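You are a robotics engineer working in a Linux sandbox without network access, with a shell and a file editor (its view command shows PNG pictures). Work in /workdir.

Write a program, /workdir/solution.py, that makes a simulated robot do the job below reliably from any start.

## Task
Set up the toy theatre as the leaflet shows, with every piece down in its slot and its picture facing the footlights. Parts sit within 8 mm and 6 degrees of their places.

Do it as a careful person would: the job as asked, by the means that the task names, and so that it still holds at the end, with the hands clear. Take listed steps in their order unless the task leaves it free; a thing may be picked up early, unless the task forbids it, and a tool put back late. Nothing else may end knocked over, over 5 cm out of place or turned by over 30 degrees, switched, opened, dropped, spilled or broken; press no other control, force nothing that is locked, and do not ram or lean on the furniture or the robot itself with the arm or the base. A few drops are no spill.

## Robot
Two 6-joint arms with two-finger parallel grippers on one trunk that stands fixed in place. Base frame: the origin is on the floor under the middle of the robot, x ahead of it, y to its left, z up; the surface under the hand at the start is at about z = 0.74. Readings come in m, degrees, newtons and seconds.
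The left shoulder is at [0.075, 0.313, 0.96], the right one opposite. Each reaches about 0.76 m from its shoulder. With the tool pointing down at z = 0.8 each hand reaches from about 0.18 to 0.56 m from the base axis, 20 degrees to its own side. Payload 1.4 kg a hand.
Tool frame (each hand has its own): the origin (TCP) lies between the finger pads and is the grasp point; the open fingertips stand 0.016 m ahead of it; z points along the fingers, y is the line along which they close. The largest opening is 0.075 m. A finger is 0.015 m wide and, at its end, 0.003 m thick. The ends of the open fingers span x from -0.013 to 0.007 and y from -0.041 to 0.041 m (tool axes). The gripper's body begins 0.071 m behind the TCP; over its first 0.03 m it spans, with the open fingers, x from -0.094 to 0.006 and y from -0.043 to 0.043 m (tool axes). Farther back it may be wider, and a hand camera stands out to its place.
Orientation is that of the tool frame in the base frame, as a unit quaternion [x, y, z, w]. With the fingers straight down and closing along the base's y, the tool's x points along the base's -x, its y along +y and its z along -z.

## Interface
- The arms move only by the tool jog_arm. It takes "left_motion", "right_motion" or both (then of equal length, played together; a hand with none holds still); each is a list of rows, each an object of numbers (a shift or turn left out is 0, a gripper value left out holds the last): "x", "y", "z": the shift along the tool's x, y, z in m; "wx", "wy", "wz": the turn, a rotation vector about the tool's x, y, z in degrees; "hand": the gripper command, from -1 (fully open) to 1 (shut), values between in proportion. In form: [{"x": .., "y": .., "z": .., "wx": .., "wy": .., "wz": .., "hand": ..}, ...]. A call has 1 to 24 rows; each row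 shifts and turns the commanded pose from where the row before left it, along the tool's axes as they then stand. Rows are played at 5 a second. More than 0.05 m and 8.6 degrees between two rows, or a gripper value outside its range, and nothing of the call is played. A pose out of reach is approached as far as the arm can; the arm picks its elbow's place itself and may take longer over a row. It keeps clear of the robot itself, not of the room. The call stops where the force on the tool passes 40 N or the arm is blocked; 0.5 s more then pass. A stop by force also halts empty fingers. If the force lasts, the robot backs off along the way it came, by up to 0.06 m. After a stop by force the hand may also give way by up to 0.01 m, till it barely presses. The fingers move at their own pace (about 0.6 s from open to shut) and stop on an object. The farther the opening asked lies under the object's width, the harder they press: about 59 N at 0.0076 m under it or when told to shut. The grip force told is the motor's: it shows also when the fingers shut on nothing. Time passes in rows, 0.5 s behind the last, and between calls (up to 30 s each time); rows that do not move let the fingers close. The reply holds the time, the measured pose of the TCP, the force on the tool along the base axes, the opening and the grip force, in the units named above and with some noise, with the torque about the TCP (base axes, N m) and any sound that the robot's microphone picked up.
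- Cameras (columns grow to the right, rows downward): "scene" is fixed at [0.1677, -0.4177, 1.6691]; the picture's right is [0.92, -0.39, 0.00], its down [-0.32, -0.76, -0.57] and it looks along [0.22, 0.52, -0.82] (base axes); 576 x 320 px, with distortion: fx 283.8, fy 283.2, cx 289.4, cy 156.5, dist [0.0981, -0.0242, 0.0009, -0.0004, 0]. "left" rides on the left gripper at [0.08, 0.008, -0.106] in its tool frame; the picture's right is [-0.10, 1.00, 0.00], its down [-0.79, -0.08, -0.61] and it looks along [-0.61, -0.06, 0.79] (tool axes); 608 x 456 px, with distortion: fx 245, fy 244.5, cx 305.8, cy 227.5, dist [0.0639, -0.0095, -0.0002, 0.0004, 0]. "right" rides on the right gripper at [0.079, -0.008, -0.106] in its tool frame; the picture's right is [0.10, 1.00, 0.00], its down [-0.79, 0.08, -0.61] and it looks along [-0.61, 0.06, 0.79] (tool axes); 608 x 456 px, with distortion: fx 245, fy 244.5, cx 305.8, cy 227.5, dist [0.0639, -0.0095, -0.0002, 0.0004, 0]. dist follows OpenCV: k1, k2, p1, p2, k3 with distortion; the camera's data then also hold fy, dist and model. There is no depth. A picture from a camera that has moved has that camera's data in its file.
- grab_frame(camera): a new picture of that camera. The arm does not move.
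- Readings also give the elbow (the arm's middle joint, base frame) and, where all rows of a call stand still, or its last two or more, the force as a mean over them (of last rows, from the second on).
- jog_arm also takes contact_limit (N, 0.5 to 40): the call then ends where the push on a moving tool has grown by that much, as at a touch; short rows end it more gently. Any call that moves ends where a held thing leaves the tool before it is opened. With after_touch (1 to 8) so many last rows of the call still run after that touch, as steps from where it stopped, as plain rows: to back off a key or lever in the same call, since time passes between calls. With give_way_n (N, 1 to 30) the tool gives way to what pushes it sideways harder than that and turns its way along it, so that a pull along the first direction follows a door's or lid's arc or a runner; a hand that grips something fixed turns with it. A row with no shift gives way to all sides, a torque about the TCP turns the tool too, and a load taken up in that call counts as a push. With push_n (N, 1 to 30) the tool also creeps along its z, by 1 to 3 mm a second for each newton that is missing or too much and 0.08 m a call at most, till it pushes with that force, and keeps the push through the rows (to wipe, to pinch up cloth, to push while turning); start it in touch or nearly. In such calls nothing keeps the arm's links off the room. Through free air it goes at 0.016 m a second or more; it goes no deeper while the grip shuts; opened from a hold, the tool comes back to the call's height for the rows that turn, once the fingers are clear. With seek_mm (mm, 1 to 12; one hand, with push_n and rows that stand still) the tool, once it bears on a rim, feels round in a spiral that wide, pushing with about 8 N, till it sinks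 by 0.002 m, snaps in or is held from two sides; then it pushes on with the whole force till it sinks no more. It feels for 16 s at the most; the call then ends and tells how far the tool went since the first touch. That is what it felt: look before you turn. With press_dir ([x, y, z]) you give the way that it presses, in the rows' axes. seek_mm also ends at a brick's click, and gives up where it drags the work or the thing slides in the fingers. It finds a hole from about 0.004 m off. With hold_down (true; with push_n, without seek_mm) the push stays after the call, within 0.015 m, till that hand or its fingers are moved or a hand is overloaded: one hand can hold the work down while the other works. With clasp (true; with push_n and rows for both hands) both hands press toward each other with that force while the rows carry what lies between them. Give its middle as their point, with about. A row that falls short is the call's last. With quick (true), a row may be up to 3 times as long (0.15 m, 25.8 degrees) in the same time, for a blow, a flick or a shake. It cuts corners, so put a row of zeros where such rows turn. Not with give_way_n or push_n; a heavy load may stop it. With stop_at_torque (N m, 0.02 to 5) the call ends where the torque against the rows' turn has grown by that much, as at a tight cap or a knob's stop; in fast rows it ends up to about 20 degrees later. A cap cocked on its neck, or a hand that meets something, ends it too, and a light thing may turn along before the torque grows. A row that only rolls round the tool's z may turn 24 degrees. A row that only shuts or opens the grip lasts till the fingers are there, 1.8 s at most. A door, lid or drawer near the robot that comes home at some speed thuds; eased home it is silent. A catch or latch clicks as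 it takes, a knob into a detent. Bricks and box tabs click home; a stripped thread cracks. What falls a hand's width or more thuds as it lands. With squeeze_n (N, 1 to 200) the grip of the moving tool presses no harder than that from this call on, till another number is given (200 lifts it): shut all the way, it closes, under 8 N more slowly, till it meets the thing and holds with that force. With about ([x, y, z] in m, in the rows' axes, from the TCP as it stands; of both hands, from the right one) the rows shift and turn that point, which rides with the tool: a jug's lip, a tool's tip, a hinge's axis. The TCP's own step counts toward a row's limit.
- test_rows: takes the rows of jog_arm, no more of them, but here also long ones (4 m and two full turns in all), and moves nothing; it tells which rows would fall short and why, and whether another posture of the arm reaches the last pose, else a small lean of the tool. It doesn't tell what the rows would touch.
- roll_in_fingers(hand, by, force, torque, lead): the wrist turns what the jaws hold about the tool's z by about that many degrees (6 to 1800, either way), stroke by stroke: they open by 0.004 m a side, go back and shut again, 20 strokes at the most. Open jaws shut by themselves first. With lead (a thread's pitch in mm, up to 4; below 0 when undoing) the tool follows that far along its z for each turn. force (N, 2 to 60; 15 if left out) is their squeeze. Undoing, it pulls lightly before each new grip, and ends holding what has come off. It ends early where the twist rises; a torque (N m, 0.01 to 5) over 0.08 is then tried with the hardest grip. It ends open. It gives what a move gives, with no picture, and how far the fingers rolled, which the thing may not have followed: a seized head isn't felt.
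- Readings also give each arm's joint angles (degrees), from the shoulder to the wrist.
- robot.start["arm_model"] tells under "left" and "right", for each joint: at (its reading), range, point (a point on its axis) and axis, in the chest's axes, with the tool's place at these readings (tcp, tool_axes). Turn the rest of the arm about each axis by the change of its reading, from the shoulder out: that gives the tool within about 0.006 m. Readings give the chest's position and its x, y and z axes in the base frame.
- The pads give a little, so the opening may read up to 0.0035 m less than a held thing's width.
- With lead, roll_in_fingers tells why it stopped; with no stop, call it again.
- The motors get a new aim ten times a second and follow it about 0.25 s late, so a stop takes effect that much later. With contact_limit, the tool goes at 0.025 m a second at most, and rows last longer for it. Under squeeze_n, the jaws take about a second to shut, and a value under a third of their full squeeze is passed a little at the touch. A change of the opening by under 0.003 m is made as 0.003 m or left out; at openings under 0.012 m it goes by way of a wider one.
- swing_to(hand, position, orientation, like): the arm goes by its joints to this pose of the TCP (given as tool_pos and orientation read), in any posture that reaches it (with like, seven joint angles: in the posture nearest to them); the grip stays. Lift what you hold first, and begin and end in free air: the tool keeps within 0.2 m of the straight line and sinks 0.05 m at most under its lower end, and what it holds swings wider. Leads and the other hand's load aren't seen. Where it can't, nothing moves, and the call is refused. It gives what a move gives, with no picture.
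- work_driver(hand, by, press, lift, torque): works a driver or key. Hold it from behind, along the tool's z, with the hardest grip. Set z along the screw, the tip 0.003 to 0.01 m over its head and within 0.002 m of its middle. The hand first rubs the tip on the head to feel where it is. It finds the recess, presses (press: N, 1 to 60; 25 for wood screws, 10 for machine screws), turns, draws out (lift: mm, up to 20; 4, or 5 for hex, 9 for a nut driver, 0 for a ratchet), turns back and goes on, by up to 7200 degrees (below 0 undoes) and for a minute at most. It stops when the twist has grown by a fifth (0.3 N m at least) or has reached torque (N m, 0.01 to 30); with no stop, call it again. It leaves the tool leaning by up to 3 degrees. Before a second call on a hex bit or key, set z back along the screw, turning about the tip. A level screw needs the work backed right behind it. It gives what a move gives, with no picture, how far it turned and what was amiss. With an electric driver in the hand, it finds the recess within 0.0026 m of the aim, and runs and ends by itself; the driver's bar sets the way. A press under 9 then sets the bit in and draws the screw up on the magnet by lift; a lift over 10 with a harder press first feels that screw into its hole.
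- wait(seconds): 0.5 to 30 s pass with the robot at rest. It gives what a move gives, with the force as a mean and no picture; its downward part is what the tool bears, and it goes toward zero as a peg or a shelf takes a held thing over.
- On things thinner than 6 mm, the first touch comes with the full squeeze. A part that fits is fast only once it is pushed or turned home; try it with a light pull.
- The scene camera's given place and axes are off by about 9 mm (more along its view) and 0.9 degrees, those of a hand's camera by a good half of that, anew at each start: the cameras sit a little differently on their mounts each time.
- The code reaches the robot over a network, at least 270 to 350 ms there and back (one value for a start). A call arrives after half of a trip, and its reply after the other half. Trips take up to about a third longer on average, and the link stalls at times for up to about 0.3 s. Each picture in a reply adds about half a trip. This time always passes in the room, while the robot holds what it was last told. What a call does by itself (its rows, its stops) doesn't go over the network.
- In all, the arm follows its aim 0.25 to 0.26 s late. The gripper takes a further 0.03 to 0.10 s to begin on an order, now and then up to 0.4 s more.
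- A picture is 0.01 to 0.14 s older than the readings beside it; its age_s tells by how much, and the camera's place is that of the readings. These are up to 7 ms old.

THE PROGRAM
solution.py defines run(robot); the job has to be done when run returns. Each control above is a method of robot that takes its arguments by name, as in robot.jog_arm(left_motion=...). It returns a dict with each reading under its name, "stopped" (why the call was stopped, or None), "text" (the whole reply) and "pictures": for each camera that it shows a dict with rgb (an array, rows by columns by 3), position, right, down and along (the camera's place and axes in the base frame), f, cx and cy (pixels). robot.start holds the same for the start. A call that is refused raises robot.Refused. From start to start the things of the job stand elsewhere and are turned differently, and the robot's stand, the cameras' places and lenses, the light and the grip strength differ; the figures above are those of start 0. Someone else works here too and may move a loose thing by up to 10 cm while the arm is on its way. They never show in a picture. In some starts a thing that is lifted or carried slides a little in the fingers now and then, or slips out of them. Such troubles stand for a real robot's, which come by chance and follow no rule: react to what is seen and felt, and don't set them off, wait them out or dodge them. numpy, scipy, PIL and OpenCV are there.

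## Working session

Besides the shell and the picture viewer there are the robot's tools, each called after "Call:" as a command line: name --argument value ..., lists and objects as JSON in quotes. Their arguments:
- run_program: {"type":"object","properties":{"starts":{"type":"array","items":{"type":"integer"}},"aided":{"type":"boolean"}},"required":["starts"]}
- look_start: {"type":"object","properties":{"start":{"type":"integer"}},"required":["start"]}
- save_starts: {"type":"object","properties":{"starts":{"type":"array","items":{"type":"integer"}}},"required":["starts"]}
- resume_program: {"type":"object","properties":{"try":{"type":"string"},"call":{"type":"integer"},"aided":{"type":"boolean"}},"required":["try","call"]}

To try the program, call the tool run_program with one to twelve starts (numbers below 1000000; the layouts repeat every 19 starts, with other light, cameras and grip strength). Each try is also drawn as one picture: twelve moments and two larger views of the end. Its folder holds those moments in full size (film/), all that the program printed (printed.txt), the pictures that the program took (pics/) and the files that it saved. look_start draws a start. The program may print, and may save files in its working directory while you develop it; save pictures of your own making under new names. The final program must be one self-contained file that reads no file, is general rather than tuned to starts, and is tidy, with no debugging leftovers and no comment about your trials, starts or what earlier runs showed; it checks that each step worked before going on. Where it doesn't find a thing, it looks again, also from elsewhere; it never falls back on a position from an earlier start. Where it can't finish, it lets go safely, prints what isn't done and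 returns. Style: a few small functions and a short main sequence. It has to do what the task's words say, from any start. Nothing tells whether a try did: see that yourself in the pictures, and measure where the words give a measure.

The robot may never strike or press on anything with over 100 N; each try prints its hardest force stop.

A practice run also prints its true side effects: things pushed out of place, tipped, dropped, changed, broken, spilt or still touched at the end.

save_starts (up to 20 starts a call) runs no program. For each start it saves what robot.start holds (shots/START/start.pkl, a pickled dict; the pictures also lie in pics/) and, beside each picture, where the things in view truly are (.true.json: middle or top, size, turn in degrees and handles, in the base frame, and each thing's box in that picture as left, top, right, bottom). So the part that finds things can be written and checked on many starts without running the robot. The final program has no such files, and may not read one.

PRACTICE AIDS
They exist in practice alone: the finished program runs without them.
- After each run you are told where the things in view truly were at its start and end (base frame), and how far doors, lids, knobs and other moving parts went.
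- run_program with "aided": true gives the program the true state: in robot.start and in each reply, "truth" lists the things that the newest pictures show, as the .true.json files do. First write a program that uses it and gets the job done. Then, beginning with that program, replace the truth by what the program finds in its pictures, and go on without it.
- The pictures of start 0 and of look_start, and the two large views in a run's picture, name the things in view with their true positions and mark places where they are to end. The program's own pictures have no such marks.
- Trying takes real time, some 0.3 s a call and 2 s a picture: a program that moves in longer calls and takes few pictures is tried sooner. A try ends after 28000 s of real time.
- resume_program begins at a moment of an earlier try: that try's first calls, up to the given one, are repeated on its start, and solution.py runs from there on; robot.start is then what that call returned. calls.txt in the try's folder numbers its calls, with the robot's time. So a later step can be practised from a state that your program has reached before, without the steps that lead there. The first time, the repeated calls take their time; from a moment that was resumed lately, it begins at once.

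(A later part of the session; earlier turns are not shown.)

```bash
cd /workdir && sleep 120; cat /tmp/bash_jobs.1000/9118bc9a393c/stdout | grep -v 'cannot be brought' | awk '/^== (0|1|2|3|15|16|17|18):/{p=1} /^== (4|5|6|7|8|9|10|11|12|13|14):/{p=0} p'; grep -E 'first_grip|SLIDE|better' tmp/or{3,8,11,4,6}/dev.txt | cut -c1-150 | uniq | head -70
```

```text
== 0: REST right lighthouse right holder [-71. -30. 0.] | REST right cliff right holder [-71. -30. 0.]
   views 0.00 0.78 0.62 0.35 0.63 0.45 0.46 0.32 0.46 0.53 0.42 0.24 0.43
   [223] The theatre is set up.
   calls 224 robot 650 real 45 cpu 45
== 1: HAND_OVER left sky 25 | REST left castle stage [-100. -36. 0.] | REST right lighthouse right holder [-71. -30. 0.] | REST left tree stage [-100. -36. 0.]
   views 0.63 0.50 0.56 0.60 0.73 0.93 0.81 0.88 0.83 0.81 0.86 0.90 0.40 0.38 0.46
   [248] The theatre is set up.
   calls 249 robot 704 real 47 cpu 47
== 2: SLIDE right holder [ 417. -384. 772.] right ship 296 | HAND_OVER right sky 455 | REST left castle stage [-100. -36. 0.] | REST right lighthouse stage [100. -36. 0.]
   views 0.59 0.00 0.66 0.68 0.81 0.82 0.82 0.88 0.81 0.87 0.90 0.36 0.31 0.43
   [238] The theatre is set up.
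   calls 239 robot 665 real 71 cpu 70
== 3: 
   views 0.00
   [21] second footlight: the second footlight cannot be reached
   [23] Not done: second footlight, teal wave, blue wave, ship, castle, lighthouse, tree, cliff, sky, arch
   calls 24 robot 58 real 18 cpu 18
== 15: 
   views 
   [8] first footlight: the first footlight cannot be reached
   [10] Not done: first footlight, second footlight, teal wave, blue wave, ship, castle, lighthouse, tree, cliff, sky, arch
   calls 11 robot 24 real 120 cpu 120
== 16: HAND_OVER left sky 42 | REST right lighthouse stage [100. -36. 0.]
   views 0.00 0.00 0.65 0.60 0.72 0.68 0.91 0.83 0.90 0.93 0.36 0.33 0.45
   [150] cliff: no free way for the right arm
   [151] cliff: no free way for the right arm
   [152] cliff: no free way for the right arm
   [153] cliff: no free way for the right arm
   [215] The theatre is set up.
   calls 216 robot 610 real 59 cpu 59
== 17: SLIDE left holder [466. 354. 772.] left blue wave 49 | HAND_OVER left sky 42 | REST left castle stage [-100. -36. 0.] | REST left castle stage [-100. -36. 0.] | REST right lighthouse stage [100. -36. 0.]
   views 0.57 0.00 0.90 0.63 0.76 0.80 0.80 0.94 0.89 0.94 0.80 0.84 0.38 0.35 0.47
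   [104] castle: no free way for the right arm
   [245] The theatre is set up.
   calls 246 robot 704 real 54 cpu 54
== 18: 
   views 
   [8] first footlight: the first footlight cannot be reached
   [10] Not done: first footlight, second footlight, teal wave, blue wave, ship, castle, lighthouse, tree, cliff, sky, arch
   calls 11 robot 26 real 47 cpu 47
tmp/or3/dev.txt:[8 24s]   first_grip  first footlight -> (3.63 left 12) cpu 0.3
tmp/or3/dev.txt:[8 24s]   first_grip  second footlight -> (inf left 0) cpu 0.2
tmp/or3/dev.txt:[8 24s]   first_grip  first footlight -> (5.85 left 9) cpu 0.2
tmp/or3/dev.txt:[8 24s]   first_grip  second footlight -> (inf left 0) cpu 0.4
tmp/or3/dev.txt:[8 24s]   first_grip  first footlight -> (3.63 left 12) cpu 0.3
tmp/or3/dev.txt:[8 24s]   first_grip  second footlight -> (inf left 0) cpu 0.3
tmp/or3/dev.txt:[8 24s]   first_grip  first footlight -> (3.63 left 12) cpu 0.4
tmp/or3/dev.txt:[21 51s]   first_grip  second footlight -> (inf left 0) cpu 0.3
tmp/or3/dev.txt:[21 51s]   first_grip  second footlight -> (inf left 0) cpu 0.2
tmp/or3/dev.txt:[21 51s]   first_grip  second footlight -> (inf left 0) cpu 0.3
tmp/or3/dev.txt:[21 51s]   first_grip  second footlight -> (inf left 0) cpu 0.2
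tmp/or8/dev.txt:[8 24s]   first_grip  first footlight -> (3.67 left 12) cpu 0.3
tmp/or8/dev.txt:[8 24s]   first_grip  second footlight -> (inf left 0) cpu 4.4
tmp/or8/dev.txt:[8 24s]   first_grip  first footlight -> (3.46 left 12) cpu 0.3
tmp/or8/dev.txt:[8 24s]   first_grip  second footlight -> (inf left 0) cpu 3.8
tmp/or8/dev.txt:[8 24s]   first_grip  first footlight -> (3.46 left 12) cpu 0.3
tmp/or8/dev.txt:[8 24s]   first_grip  second footlight -> (inf left 0) cpu 3.1
tmp/or8/dev.txt:[8 24s]   first_grip  first footlight -> (3.46 left 12) cpu 0.3
tmp/or8/dev.txt:[20 50s]   first_grip  second footlight -> (inf left 0) cpu 3.9
tmp/or8/dev.txt:[20 50s]   first_grip  second footlight -> (inf left 0) cpu 4.1
tmp/or8/dev.txt:[20 50s]   first_grip  second footlight -> (inf left 0) cpu 3.8
tmp/or8/dev.txt:[20 50s]   first_grip  second footlight -> (inf left 0) cpu 4.3
tmp/or8/dev.txt:[20 50s]   first_grip  second footlight -> (inf left 0) cpu 4.2
tmp/or8/dev.txt:[20 50s]   first_grip  second footlight -> (inf left 0) cpu 4.6
tmp/or8/dev.txt:[20 50s]   first_grip  second footlight -> (inf left 0) cpu 4.1
tmp/or8/dev.txt:[20 50s]   first_grip  second footlight -> (inf left 0) cpu 4.4
tmp/or8/dev.txt:[20 50s]   first_grip  second footlight -> (inf left 0) cpu 4.2
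tmp/or8/dev.txt:[20 50s]   first_grip  second footlight -> (inf left 0) cpu 4.1
tmp/or8/dev.txt:[20 50s]   first_grip  second footlight -> (inf left 0) cpu 4.4
tmp/or8/dev.txt:[20 50s]   first_grip  second footlight -> (inf left 0) cpu 4.0
tmp/or8/dev.txt:[20 50s]   first_grip  second footlight -> (inf left 0) cpu 3.4
tmp/or8/dev.txt:[20 50s]   first_grip  second footlight -> (inf left 0) cpu 3.3
tmp/or8/dev.txt:[20 50s]   first_grip  second footlight -> (inf left 0) cpu 3.5
tmp/or11/dev.txt:[8 22s]   first_grip  first footlight -> (inf left 0) cpu 1.8
tmp/or11/dev.txt:[8 22s]   first_grip  second footlight -> (4 right 12) cpu 0.2
tmp/or11/dev.txt:[8 22s]   first_grip  first footlight -> (inf left 0) cpu 1.9
tmp/or11/dev.txt:[8 22s]   first_grip  second footlight -> (3.72 right 12) cpu 0.2
tmp/or11/dev.txt:[8 22s]   first_grip  first footlight -> (inf left 0) cpu 1.6
tmp/or11/dev.txt:[8 22s]   first_grip  second footlight -> (3.72 right 12) cpu 0.2
tmp/or11/dev.txt:[8 22s]   first_grip  first footlight -> (inf left 0) cpu 1.8
tmp/or11/dev.txt:[8 22s]   first_grip  first footlight -> (inf left 0) cpu 2.0
tmp/or11/dev.txt:[8 22s]   first_grip  second footlight -> (4 right 12) cpu 0.2
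tmp/or11/dev.txt:[8 22s]   first_grip  first footlight -> (inf left 0) cpu 1.9
tmp/or11/dev.txt:[8 22s]   first_grip  second footlight -> (3.72 right 12) cpu 0.2
tmp/or11/dev.txt:[8 22s]   first_grip  first footlight -> (inf left 0) cpu 2.0
tmp/or11/dev.txt:[8 22s]   first_grip  second footlight -> (3.72 right 12) cpu 0.2
tmp/or11/dev.txt:[8 22s]   first_grip  first footlight -> (inf left 0) cpu 1.9
tmp/or11/dev.txt:[8 22s]   first_grip  first footlight -> (inf left 0) cpu 1.8
tmp/or11/dev.txt:[8 22s]   first_grip  second footlight -> (4 right 12) cpu 0.2
tmp/or11/dev.txt:[8 22s]   first_grip  first footlight -> (inf left 0) cpu 1.6
tmp/or11/dev.txt:[8 22s]   first_grip  second footlight -> (3.72 right 12) cpu 0.2
tmp/or11/dev.txt:[8 22s]   first_grip  first footlight -> (inf left 0) cpu 1.8
tmp/or11/dev.txt:[8 22s]   first_grip  second footlight -> (3.72 right 12) cpu 0.2
tmp/or11/dev.txt:[8 22s]   first_grip  first footlight -> (inf left 0) cpu 1.9
tmp/or11/dev.txt:[8 22s]   first_grip  first footlight -> (inf left 0) cpu 2.1
tmp/or11/dev.txt:[8 22s]   first_grip  second footlight -> (4 right 12) cpu 0.2
tmp/or11/dev.txt:[8 22s]   first_grip  first footlight -> (inf left 0) cpu 2.0
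tmp/or11/dev.txt:[8 22s]   first_grip  second footlight -> (3.72 right 12) cpu 0.2
tmp/or11/dev.txt:[8 22s]   first_grip  first footlight -> (inf left 0) cpu 1.9
tmp/or11/dev.txt:[8 22s]   first_grip  second footlight -> (3.72 right 12) cpu 0.2
tmp/or11/dev.txt:[8 22s]   first_grip  first footlight -> (inf left 0) cpu 2.1
tmp/or11/dev.txt:[8 22s]   first_grip  first footlight -> (inf left 0) cpu 1.9
tmp/or11/dev.txt:[8 22s]   first_grip  second footlight -> (4 right 12) cpu 0.2
tmp/or11/dev.txt:[8 22s]   first_grip  first footlight -> (inf left 0) cpu 1.9
tmp/or11/dev.txt:[8 22s]   first_grip  second footlight -> (3.72 right 12) cpu 0.2
tmp/or11/dev.txt:[8 22s]   first_grip  first footlight -> (inf left 0) cpu 1.9
tmp/or11/dev.txt:[8 22s]   first_grip  second footlight -> (3.72 right 12) cpu 0.2
tmp/or11/dev.txt:[8 22s]   first_grip  first footlight -> (inf left 0) cpu 1.8
tmp/or11/dev.txt:[8 22s]   first_grip  first footlight -> (inf left 0) cpu 2.1
tmp/or11/dev.txt:[8 22s]   first_grip  second footlight -> (4 right 12) cpu 0.2
```

```bash
cd /workdir && wc -l src/* && cat src/00_head* src/10_things* src/20_arm*
```

```text
   68 src/00_head.py
  253 src/10_things.py
  115 src/20_arm.py
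  151 src/30_scene.py
  244 src/40_vision.py
  122 src/50_motion.py
  162 src/60_paths.py
  258 src/70_looking.py
  170 src/80_grips.py
   72 src/85_finding.py
  246 src/90_actions.py
   66 src/99_main.py
 1927 total
"""Sets up the toy theatre: finds the boards, then seats every part in the order of the leaflet.

Lengths are in metres and angles in radians; only the drawings of the things are in millimetres.
"""
from contextlib import contextmanager
from functools import cached_property
from itertools import permutations, product
from types import SimpleNamespace

import cv2
import numpy as np
from scipy.spatial.distance import cdist
from scipy.spatial.transform import Rotation

MM = 0.001
DEG = np.pi / 180
UP = np.array([0.0, 0.0, 1.0])
RNG = np.random.default_rng(1)


# ---------------------------------------------------------------- poses

def rigid(shift=(0, 0, 0), turn=(0, 0, 0)):
    pose = np.eye(4)
    pose[:3, :3] = cv2.Rodrigues(np.array(turn, float))[0]
    pose[:3, 3] = shift
    return pose


def inverse(pose):
    return np.linalg.inv(pose)


def carried(pose, points):
    return points @ pose[:3, :3].T + pose[:3, 3]


def twist_between(a, b):
    """Shift and turn from pose a to pose b, in the axes of a."""
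    step = inverse(a) @ b
    return np.r_[step[:3, 3], Rotation.from_matrix(step[:3, :3]).as_rotvec()]


def adjoint(pose):
    """Takes a twist in the axes of the pose to the outer axes."""
    out = np.zeros((6, 6))
    out[:3, :3] = out[3:, 3:] = pose[:3, :3]
    out[:3, 3:] = np.cross(pose[:3, 3], pose[:3, :3].T).T
    return out


def carried_twists(twists, point):
    """How a point moves with each of the twists (columns)."""
    return twists[:3] + np.cross(twists[3:].T, point).T


def norm(vectors):
    return np.sqrt((vectors * vectors).sum(-1))


def unit(vectors):
    return vectors / np.maximum(norm(vectors), 1e-12)[..., None]


def spread(shift_mm, turn_deg):
    """Standard deviations of a twist."""
    return np.r_[np.ones(3) * MM * shift_mm, np.ones(3) * DEG * turn_deg]


# ---------------------------------------------------------------- drawings of the things

COLOURS = dict(
    outside=(0, 0, 0), unknown=(0, 0, 0), table=(198, 130, 62), pine=(200, 160, 100), pine_side=(147, 105, 60), oak=(188, 140, 86),
    oak_side=(104, 60, 28), hole=(64, 40, 20), ply=(190, 148, 90), ply_rim=(199, 158, 97), finger=(45, 42, 40),
    brass=(140, 88, 18), brass_top=(170, 135, 45), bulb=(195, 180, 135), paper=(220, 210, 190),
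    blue=(48, 68, 92), teal=(48, 94, 78), green=(73, 98, 42), olive=(102, 79, 37), brown=(130, 80, 38), bark=(73, 49, 23),
    grey=(134, 120, 96), slate=(74, 65, 49), black=(55, 37, 26), red=(133, 40, 31), gold=(176, 130, 52),
    white=(204, 190, 160), cream=(203, 180, 136), sea=(63, 89, 91), hill=(106, 110, 88), sun=(209, 173, 78),
    cloud=(212, 200, 173), haze=(187, 168, 132), mist=(159, 161, 144), air=(119, 143, 151))
BLENDING = ('haze', 'mist', 'air')
INK = {name: i for i, name in enumerate(COLOURS)}
PALETTE = np.array(list(COLOURS.values()), np.float32)
UNPAINTED = [INK[name] for name in ('table', 'pine', 'pine_side', 'oak', 'ply', 'ply_rim', 'brass', 'brass_top')]
TABLE_Z = 0.74
TAB_DEPTH = 22
SLOT_WIDTH = 5.6


def box(left, right, low, high):
    return [(left, low), (right, low), (right, high), (left, high)]


def mirrored(half):
    return half + [(-x, y) for x, y in half[::-1] if x]


def oval(x, y, half_width, half_height):
    angles = np.arange(24) * np.pi / 12
    return list(zip(x + half_width * np.cos(angles), y + half_height * np.sin(angles)))


def waves(count, half_width, height):
    steps = np.arange(4 * count + 1)
    crest = zip(half_width * (1 - steps / (2 * count)), height - 8.5 * np.abs(np.sin(np.pi * steps / 4)))
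    return [(half_width, 0), *crest, (-half_width, 0)]


def bands(*tops_and_inks):
    """Level stripes of paint, from the bottom up."""
    tops = [0, *tops_and_inks[::2]]
    return [(ink, box(-200, 200, low, high)) for low, high, ink in zip(tops, tops[1:], tops_and_inks[1::2])]


def along_lines(starts, ends, step=0.001):
    """Evenly spaced points on straight lines, and the direction of each."""
    counts = np.maximum(np.round(norm(ends - starts) / step).astype(int), 1)
    line = np.repeat(np.arange(len(starts)), counts)
    part = np.concatenate([(np.arange(n) + 0.5) / n for n in counts])
    return starts[line] + part[:, None] * (ends - starts)[line], unit(ends - starts)[line]


def outside_both(a, b):
    """Distance from a corner, given the distances from its two square sides."""
    return np.hypot(np.maximum(a, 0), np.maximum(b, 0)) + np.minimum(np.maximum(a, b), 0)


class Shape:
    """An outline in x and y, drawn out along z from `back` to `front`, with paint on its front."""
    CELL = 0.25 * MM

    def __init__(self, outline, back, front, ground, rim, paint=()):
        self.outline = np.array(outline, float) * MM
        self.back, self.front, self.ground, self.rim = back * MM, front * MM, INK[ground], INK[rim]
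        self.low = np.r_[self.outline.min(0), self.back]
        self.high = np.r_[self.outline.max(0), self.front]
        self.origin = self.low[:2] - 0.03
        self.picture = np.zeros(((self.high[:2] + 0.03 - self.origin) / self.CELL).astype(int)[::-1], np.uint8)
        self._fill(self.outline, self.ground)
        inside = (self.picture > 0).astype(np.uint8)
        patches = [np.array(patch, float) * MM for _, patch in paint]
        for (ink, _), patch in zip(paint, patches):
            self._fill(patch, INK[ink])
        self.picture *= inside
        self.field = self.CELL * (cv2.distanceTransform(1 - inside, cv2.DIST_L2, 5) - cv2.distanceTransform(inside, cv2.DIST_L2, 5))
        self.edge_points, self.edge_ways = self._edges([patch for (ink, _), patch in zip(paint, patches) if ink not in BLENDING])

    def _fill(self, polygon, ink):
        cells = ((polygon - self.origin) / self.CELL - 0.5) * 16
        cv2.fillPoly(self.picture, [np.round(cells).astype(np.int32)], ink, shift=4)

    def _edges(self, patches):
        def at(polygon, z):
            return np.c_[polygon, np.full(len(polygon), z)]

        faces = [self.front] if self.front - self.back > 0.01 else [self.front, self.back]
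        points, ways = along_lines(np.vstack([at(self.outline, z) for z in faces]), np.vstack([at(np.roll(self.outline, 1, 0), z) for z in faces]))
        for patch in patches:
            more, more_ways = along_lines(at(patch, self.front), at(np.roll(patch, 1, 0), self.front))
            keep = self.read(self.field, more) < -0.001
            points, ways = np.vstack([points, more[keep]]), np.vstack([ways, more_ways[keep]])
        _, first = np.unique(np.round(points / (0.2 * MM)), axis=0, return_index=True)
        first.sort()
        return points[first], ways[first]

    def read(self, raster, points):
        cells = ((points[..., :2] - self.origin) / self.CELL).astype(int)
        return raster[np.clip(cells[..., 1], 0, raster.shape[0] - 1), np.clip(cells[..., 0], 0, raster.shape[1] - 1)]

    def distance(self, points):
        """How far points (own axes) are from the shape; below zero inside it."""
        near = np.clip(points[..., :2], self.origin, self.high[:2] + 0.03)
        aside = self.read(self.field, near) + 0.7 * norm(points[..., :2] - near)
        return outside_both(aside, np.maximum(points[..., 2] - self.front, self.back - points[..., 2]))

    def edges(self, eye):
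        return self.edge_points, self.edge_ways

    def balls(self):
        ring = np.c_[self.outline, np.full(len(self.outline), (self.back + self.front) / 2)]
        points = along_lines(ring, np.roll(ring, 1, 0))[0][::9]
        return points, np.full(len(points), (self.front - self.back) / 2)

    def hit(self, eye, rays):
        """Where rays (own axes) first meet the shape: the multiple of each ray, and the ink there."""
        depth, ink = np.full(len(rays), np.inf), np.zeros(len(rays), int)
        rays = np.where(np.abs(rays) < 1e-9, 1e-9, rays)
        a, b = (self.low - eye) / rays, (self.high - eye) / rays
        near = np.flatnonzero(np.maximum(np.minimum(a, b).max(1), 0) <= np.maximum(a, b).min(1))
        rays = rays[near]
        start = self.outline - eye[:2]
        side = np.roll(self.outline, 1, 0) - self.outline
        slant = rays[:, :1] * side[:, 1] - rays[:, 1:2] * side[:, 0] + 1e-15
        reach = (start[:, 0] * side[:, 1] - start[:, 1] * side[:, 0]) / slant
        part = (start[:, 0] * rays[:, 1:2] - start[:, 1] * rays[:, :1]) / slant
        z = eye[2] + reach * rays[:, 2:]
        to_rim = np.where((part >= 0) & (part <= 1) & (z >= self.back) & (z <= self.front) & (reach > 0), reach, np.inf).min(1)
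        from_front = eye[2] > self.front
        to_face = ((self.front if from_front else self.back) - eye[2]) / rays[:, 2]
        face_ink = self.read(self.picture, eye + to_face[:, None] * rays)
        to_face[(face_ink == 0) | (to_face <= 0)] = np.inf
        depth[near] = np.minimum(to_rim, to_face)
        ink[near] = np.where(to_face < to_rim, face_ink if from_front else self.ground, self.rim)
        return depth, ink


class Lamp:
    """A footlight: a bulb on a barrel on a peg, all round the y axis."""
    PEG, PEG_RADIUS, BARREL, RADIUS, BULB, BULB_RADIUS = np.array([14, 3, 12.3, 9, 19, 7]) * MM
    low, high = np.array([-RADIUS, -PEG, -RADIUS]), np.array([RADIUS, BULB + BULB_RADIUS, RADIUS])

    def distances(self, points):
        out, y = np.hypot(points[..., 0], points[..., 2]), points[..., 1]
        return np.array([outside_both(out - self.PEG_RADIUS, np.maximum(y, -self.PEG - y)),
                         outside_both(out - self.RADIUS, np.maximum(y - self.BARREL, -y)), np.hypot(out, y - self.BULB) - self.BULB_RADIUS])

    def distance(self, points):
        return self.distances(points).min(0)

    def balls(self):
        return np.outer([-11, -5, 6, 19], [0, MM, 0]), np.array([3, 3, 10, 7]) * MM

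    def edges(self, eye):
        x, y, z = np.eye(3)
        side, angles = unit(np.cross(y, eye)), np.arange(25)[:, None] * np.pi / 12
        lines = [self.RADIUS * (np.cos(angles) * x + np.sin(angles) * z) + height * y for height in (0, self.BARREL)]
        lines += [self.BULB_RADIUS * (np.cos(angles) * side + np.sin(angles) * unit(np.cross(side, eye - self.BULB * y))) + self.BULB * y]
        lines += [sign * radius * side + np.outer([0, length], y) for sign in (-1, 1)
                  for radius, length in ((self.RADIUS, self.BARREL), (self.PEG_RADIUS, 2 * MM - self.PEG))]
        return along_lines(np.vstack([line[:-1] for line in lines]), np.vstack([line[1:] for line in lines]))

    def hit(self, eye, rays):
        depth, ink = np.full(len(rays), np.inf), np.zeros(len(rays), int)
        near = np.flatnonzero((norm(np.cross(unit(rays), eye)) < 0.028) & (rays @ eye < 0))
        if len(near):
            ways, way = unit(rays[near]), np.full(len(near), norm(eye) - 0.028)
            for _ in range(24):
                points = eye + way[:, None] * ways
                distances = self.distances(points)
                way += distances.min(0)
            depth[near] = np.where(distances.min(0) < 0.1 * MM, way / norm(rays[near]), np.inf)
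            ink[near] = np.select([distances.argmin(0) == 2, points[:, 1] > self.BARREL - 0.01 * MM], [INK['bulb'], INK['brass_top']], INK['brass'])
        return depth, ink


def cutout(figure, tabs, seat, stock, paint):
    """A piece of scenery. Tabs are (middle, length); seat is its place on the stage, stock its holder and place there."""
    outline = list(figure)
    for middle, length in tabs:
        tab = [(middle - length / 2, 0), (middle - length / 2, -TAB_DEPTH), (middle + length / 2, -TAB_DEPTH), (middle + length / 2, 0)]
        foot = [i for i in range(len(outline)) if outline[i - 1][1] == outline[i][1] == 0 and outline[i - 1][0] < middle < outline[i][0]]
        outline[foot[0]:foot[0]] = tab
    return SimpleNamespace(shape=Shape(outline, -2.5, 2.5, 'ply', 'ply_rim', paint), tabs=tabs, seat=seat, stock=stock)


ARCH = mirrored([(0, 133), (46, 139), (70, 127.5), (99, 118), (99, 0), (135, 0), (135, 170), (0, 194)])
CUTOUTS = {
    'teal wave': cutout(waves(5, 66, 29), [(0, 90)], (0, -8), ('right holder', 60, -30), bands(29, 'white') + [('teal', waves(5, 66, 26.2))]),
    'blue wave': cutout(waves(4, 58, 50), [(0, 70)], (0, 60), ('left holder', 0, -30), bands(50, 'white') + [('blue', waves(4, 58, 46.8))]),
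    'ship': cutout([(32, 0), (46.5, 31), (35, 31), (22, 71.5), (8.5, 87), (8.5, 98), (-9, 98), (-9, 87), (-25.5, 71.5), (-33.5, 31), (-43, 31), (-33, 0)],
                   [(0, 36)], (5, 26), ('right holder', -70.6, -30),
                   bands(8, 'blue', 19.4, 'black', 25.2, 'gold', 31, 'black', 86.7, 'cream', 98, 'red')),
    'castle': cutout(mirrored([(27.5, 0), (26, 25), (19.5, 30), (19.5, 109), (23.5, 113), (23.5, 130), (12.5, 130), (12.5, 124), (5.5, 124), (5.5, 130)]),
                     [(0, 30)], (88, 60), ('left holder', -60, 30),
                     bands(29.7, 'green', 130, 'grey') + [('black', box(-4, 4, y, y + 15)) for y in (50, 90)]),
    'lighthouse': cutout(mirrored([(27, 0), (24, 22), (16, 29.5), (12, 104), (13.7, 104), (13.7, 108), (9, 108), (9, 122), (0, 136)]),
                         [(0, 30)], (-88, 60), ('right holder', 60, 30),
                         bands(29.5, 'slate', 46, 'white', 62, 'red', 78, 'white', 94, 'red', 104, 'white', 108, 'black', 122, 'gold', 136, 'black')),
    'tree': cutout(mirrored([(26, 0), (24, 16), (7.5, 17.5), (6.5, 36), (24, 46), (28, 78), (25, 105), (17, 130), (0, 146)]),
                   [(0, 30)], (100, -36), ('left holder', 60, 30),
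                   bands(16, 'olive', 146, 'green') + [('bark', mirrored([(8, 16), (7, 36), (0, 85)]))]),
    'cliff': cutout([(27, 0), (22, 28), (12.5, 55), (14, 80), (6.5, 105), (10, 128), (-1, 139), (-27, 142), (-27, 0)],
                    [(0, 30)], (-100, -36), ('right holder', -60, 30), bands(124.3, 'brown', 142, 'green')),
    'sky': cutout(mirrored([(115, 0), (115, 160)]), [(-60, 40), (60, 40)], (0, 96), ('left holder', 0, 90),
                  bands(51.5, 'sea', 90, 'haze', 125, 'mist', 160, 'air')
                  + [('hill', [(-112, 51.5), (-14, 51.5), (-70, 70)]), ('sun', oval(35.5, 85, 14.3, 14.3))]
                  + [('cloud', oval(x, y, 35, 8)) for x, y in ((-59.5, 126.5), (-9.5, 106.5), (55.5, 136.5))]),
    'arch': cutout(ARCH, [(-116.3, 24), (116.3, 24)], (0, -72), ('right holder', 0, 90),
                   bands(194, 'gold') + [('red', mirrored([(0, 134.3), (46, 140.5), (70, 129), (100.5, 119.3), (100.5, 0), (136, 0), (136, 165.3), (0, 189)])),
                                         ('gold', box(-140, 140, 149.5, 156.5)), ('gold', oval(0, 172, 16, 11.3)), ('blue', oval(0, 172, 11, 7))]
                   + [patch for x in (-117, 117) for patch in (('cream', box(x - 12.5, x + 12.5, 17, 132)),
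                                                               ('gold', box(x - 16.5, x + 16, 7, 17)), ('gold', box(x - 16.5, x + 16, 132, 141.5)))]),
}
LAMP, LAMPS, LAMP_SEATS = Lamp(), ('first footlight', 'second footlight'), [(-60, -100), (60, -100)]


def slots(cutouts_and_places):
    return [('hole', box(x + middle - (length + 1) / 2, x + middle + (length + 1) / 2, y - SLOT_WIDTH / 2, y + SLOT_WIDTH / 2))
            for piece, (x, y) in cutouts_and_places for middle, length in piece.tabs]


def sockets(places):
    return [('hole', box(x - 3.9, x + 3.9, y - 3.9, y + 3.9)) for x, y in places]


def holder(name):
    stock = [(piece, piece.stock[1:]) for piece in CUTOUTS.values() if piece.stock[0] == name]
    return Shape(box(-137.5, 137.5, -110, 110), -32, 0, 'pine', 'pine_side', slots(stock) + sockets([(0, -85)]))


BOARDS = {
    'stage': Shape(box(-140, 140, -117.5, 117.5), -48, 0, 'oak', 'oak_side',
                   slots((piece, piece.seat) for piece in CUTOUTS.values()) + sockets(LAMP_SEATS)),
    'left holder': holder('left holder'),
    'right holder': holder('right holder'),
    'leaflet': Shape(box(-210, 210, 0, 300), -40, 0, 'paper', 'unknown',
                     [('brown', box(93, 176, 13, 84)), ('brown', [(-188, 214), (-93, 194), (-72, 240), (-165, 252)])]),
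}
SHAPES = {**BOARDS, **{name: piece.shape for name, piece in CUTOUTS.items()}, **dict.fromkeys(LAMPS, LAMP)}
STAND = Shape(box(-200, 145, -400, 400), -120, 0, 'unknown', 'unknown'), rigid((0, 0, 0.86))
POLE = Shape(box(-130, 20, -60, 60), 0, 800, 'unknown', 'unknown'), rigid((0, 0, 0.86))


def board_pose(name, x, y, turn):
    place = rigid((x, y, TABLE_Z), (0, 0, turn))
    return place @ (rigid(turn=(61.5 * DEG, 0, 0)) if name == 'leaflet' else rigid((0, 0, -BOARDS[name].back)))


def standing(x, y):
    """Pose, on a board, of a part that stands at (x, y) mm with its picture to the board's front."""
    return rigid((x * MM, y * MM, 0), (np.pi / 2, 0, 0))


# ---------------------------------------------------------------- the arms
# Joint angles are counted so that both arms are alike: swing, shoulder, elbow, pitch, yaw and roll.

SIDES = {'left': 1, 'right': -1}
UPPER_ARM, FOREARM, FOREARM_KINK, WRIST = 0.264, 0.2522, 13.76 * DEG, 0.074
WRIST_TO_TCP = np.array([0.0444, 0, 0.1662])
JOINT_LOW = np.array([-110, -60, 28, -88, -84, -118]) * DEG
JOINT_HIGH = np.array([110, 118, 165, 88, 84, 118]) * DEG
OPEN = 0.075
LINK_BALLS = 12


def camera_mount(side):
    sign = SIDES[side]
    return rigid((0.0795, 0.0078 * sign, -0.1057), (0, 0, (90 + 5.59 * sign) * DEG)) @ rigid(turn=(-37.76 * DEG, 0, 0))


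def finger_outlines(gap):
    """The two fingers as their own camera sees them, from the inner root round the tip to the outer root."""
    one = np.array([(-46, 2, -30.4), (-18.4, 0.4, 1.4), (-5.3, 0.3, 15.6), (4.5, 0.5, 16), (6.1, 2.7, 16.1), (5.9, 7.9, -11.5), (6.7, 23.1, -50.4)])
    one = one * MM + [0, gap / 2, 0]
    return one, (one * [1, -1, 1])[::-1]


def shoulder(side):
    return np.array([0.06, 0.3 * SIDES[side], 0.96])


def arm_geometry(side, q):
    """Tool pose, and a point on and the direction of each joint's axis. Takes many postures at once."""
    def leaning(angle):
        return ahead * np.sin(angle)[..., None] + UP * np.cos(angle)[..., None]

    swing, lift, bend, pitch, yaw, roll = np.moveaxis(q, -1, 0)
    ahead = np.stack([np.cos(swing), np.sin(swing), 0 * swing], -1)
    across = np.cross(UP, ahead)
    root = shoulder(side) + 0 * ahead
    top = root + 0.02 * ahead
    elbow = top + UPPER_ARM * leaning(lift)
    wrist = elbow + FOREARM * leaning(lift + bend - FOREARM_KINK)
    link = leaning(lift + bend + pitch)
    centre = wrist + WRIST * link
    normal = np.cross(link, across)
    z = link * np.cos(yaw)[..., None] + across * np.sin(yaw)[..., None]
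    x = -normal * np.cos(roll)[..., None] + np.cross(normal, z) * np.sin(roll)[..., None]
    pose = np.zeros(swing.shape + (4, 4))
    pose[..., :3, :] = np.stack([x, np.cross(z, x), z, centre + WRIST_TO_TCP[0] * x + WRIST_TO_TCP[2] * z], -1)
    pose[..., 3, 3] = 1
    return pose, np.stack([root, top, elbow, wrist, centre, centre], -2), np.stack([UP + 0 * x, across, across, across, normal, z], -2)


def tool_pose(side, q):
    return arm_geometry(side, q)[0]


def joint_angles(side, pose):
    """The posture that brings the tool to a pose. Takes many poses at once."""
    x, y, z, tcp = np.moveaxis(pose[..., :3, :], -1, 0)
    centre = tcp - WRIST_TO_TCP[0] * x - WRIST_TO_TCP[2] * z - shoulder(side)
    swing = np.arctan2(centre[..., 1], centre[..., 0])
    ahead = np.stack([np.cos(swing), np.sin(swing), 0 * swing], -1)
    across = np.cross(UP, ahead)
    slope = np.arctan2((z * ahead).sum(-1), z[..., 2]) % (2 * np.pi)
    normal = np.cross(ahead * np.sin(slope)[..., None] + UP * np.cos(slope)[..., None], across)
    out = norm(centre[..., :2]) - 0.02 - WRIST * np.sin(slope)
    high = centre[..., 2] - WRIST * np.cos(slope)
    fold = np.arccos(np.clip((out ** 2 + high ** 2 - UPPER_ARM ** 2 - FOREARM ** 2) / (2 * UPPER_ARM * FOREARM), -1, 1))
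    lift = np.arctan2(out, high) - np.arctan2(FOREARM * np.sin(fold), UPPER_ARM + FOREARM * np.cos(fold))
    bend = fold + FOREARM_KINK
    yaw = np.arcsin(np.clip((z * across).sum(-1), -1, 1))
    roll = np.arctan2((y * normal).sum(-1), -(x * normal).sum(-1))
    return np.stack([swing, lift, bend, slope - lift - bend, yaw, roll], -1)


def joint_room(q):
    """How far a posture is from the nearest joint limit, or from having the wrist over the shoulder."""
    lift, bend, pitch = q[..., 1], q[..., 2], q[..., 3]
    out = 0.02 + UPPER_ARM * np.sin(lift) + FOREARM * np.sin(lift + bend - FOREARM_KINK) + WRIST * np.sin(lift + bend + pitch)
    return np.minimum(np.minimum(q - JOINT_LOW, JOINT_HIGH - q).min(-1), (out - 0.07) / 0.3)


def hand_balls(gap):
    """Balls (x, y, z, radius in the tool's axes) that fill the fingers, the gripper and its camera."""
    finger = [(13, 1.5, 3, (3.5, -0.5, -4.5)), (5, 2, 4, (3, -4, -10.5)), (-6, 3, 5, (2, -8, -19)), (-18, 5, 7, (0, -14, -27)),
              (-33, 8, 9.5, (-2, -20, -38)), (-52, 12, 13, (-6, -26, -46, -66))]
    balls = [(x, sign * (gap / 2 / MM + y), z, r) for z, y, r, xs in finger for x in xs for sign in (-1, 1)]
    balls += [(x, y, -82, 18) for x in (-9, -32, -56, -79) for y in (-34, 0, 34)]
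    balls += [(-44, 0, z, 33) for z in (-110, -140, -170)]
    balls += [(x, 0, -122, 10) for x in (0, 20, 40, 60)] + [(92, 0, -120, 22)]
    return np.array(balls) * MM


def arm_balls(side, q, gap):
    """Centres (base axes) and radii of balls that fill the hand and the arm; the hand's come first."""
    pose, joints, axes = arm_geometry(side, q)
    hand = hand_balls(gap)
    top, elbow, wrist, centre = (joints[..., i, :] for i in (1, 2, 3, 4))
    links = [(centre + 0.055 * axes[..., 4, :], 0.035), (centre + 0.08 * axes[..., 4, :], 0.035), (wrist, 0.042), (elbow, 0.05)]
    links += [(wrist + (elbow - wrist) * t, 0.038) for t in (0.2, 0.4, 0.6, 0.8)]
    links += [(elbow + (top - elbow) * t, 0.045) for t in (0.25, 0.5, 0.75, 1)]
    in_hand = hand[:, :3] @ np.swapaxes(pose[..., :3, :3], -1, -2) + pose[..., None, :3, 3]
    return np.concatenate([in_hand, np.stack([p for p, _ in links], -2)], -2), np.r_[hand[:, 3], [r for _, r in links]]


def read_posture(side, reading):
    sign, angles = SIDES[side], np.array(reading[side + '_joint angles'])
    pose = tool_pose(side, np.array([-sign * angles[0], angles[1], angles[3], angles[4], sign * (angles[5] - 90), -sign * angles[6]]) * DEG)
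    pose[:3, 3] = reading[side + '_tool_pos']
    return joint_angles(side, pose)


def camera_pose(picture):
    return rigid(picture['position'], Rotation.from_matrix(np.c_[picture['right'], picture['down'], picture['along']]).as_rotvec())
```

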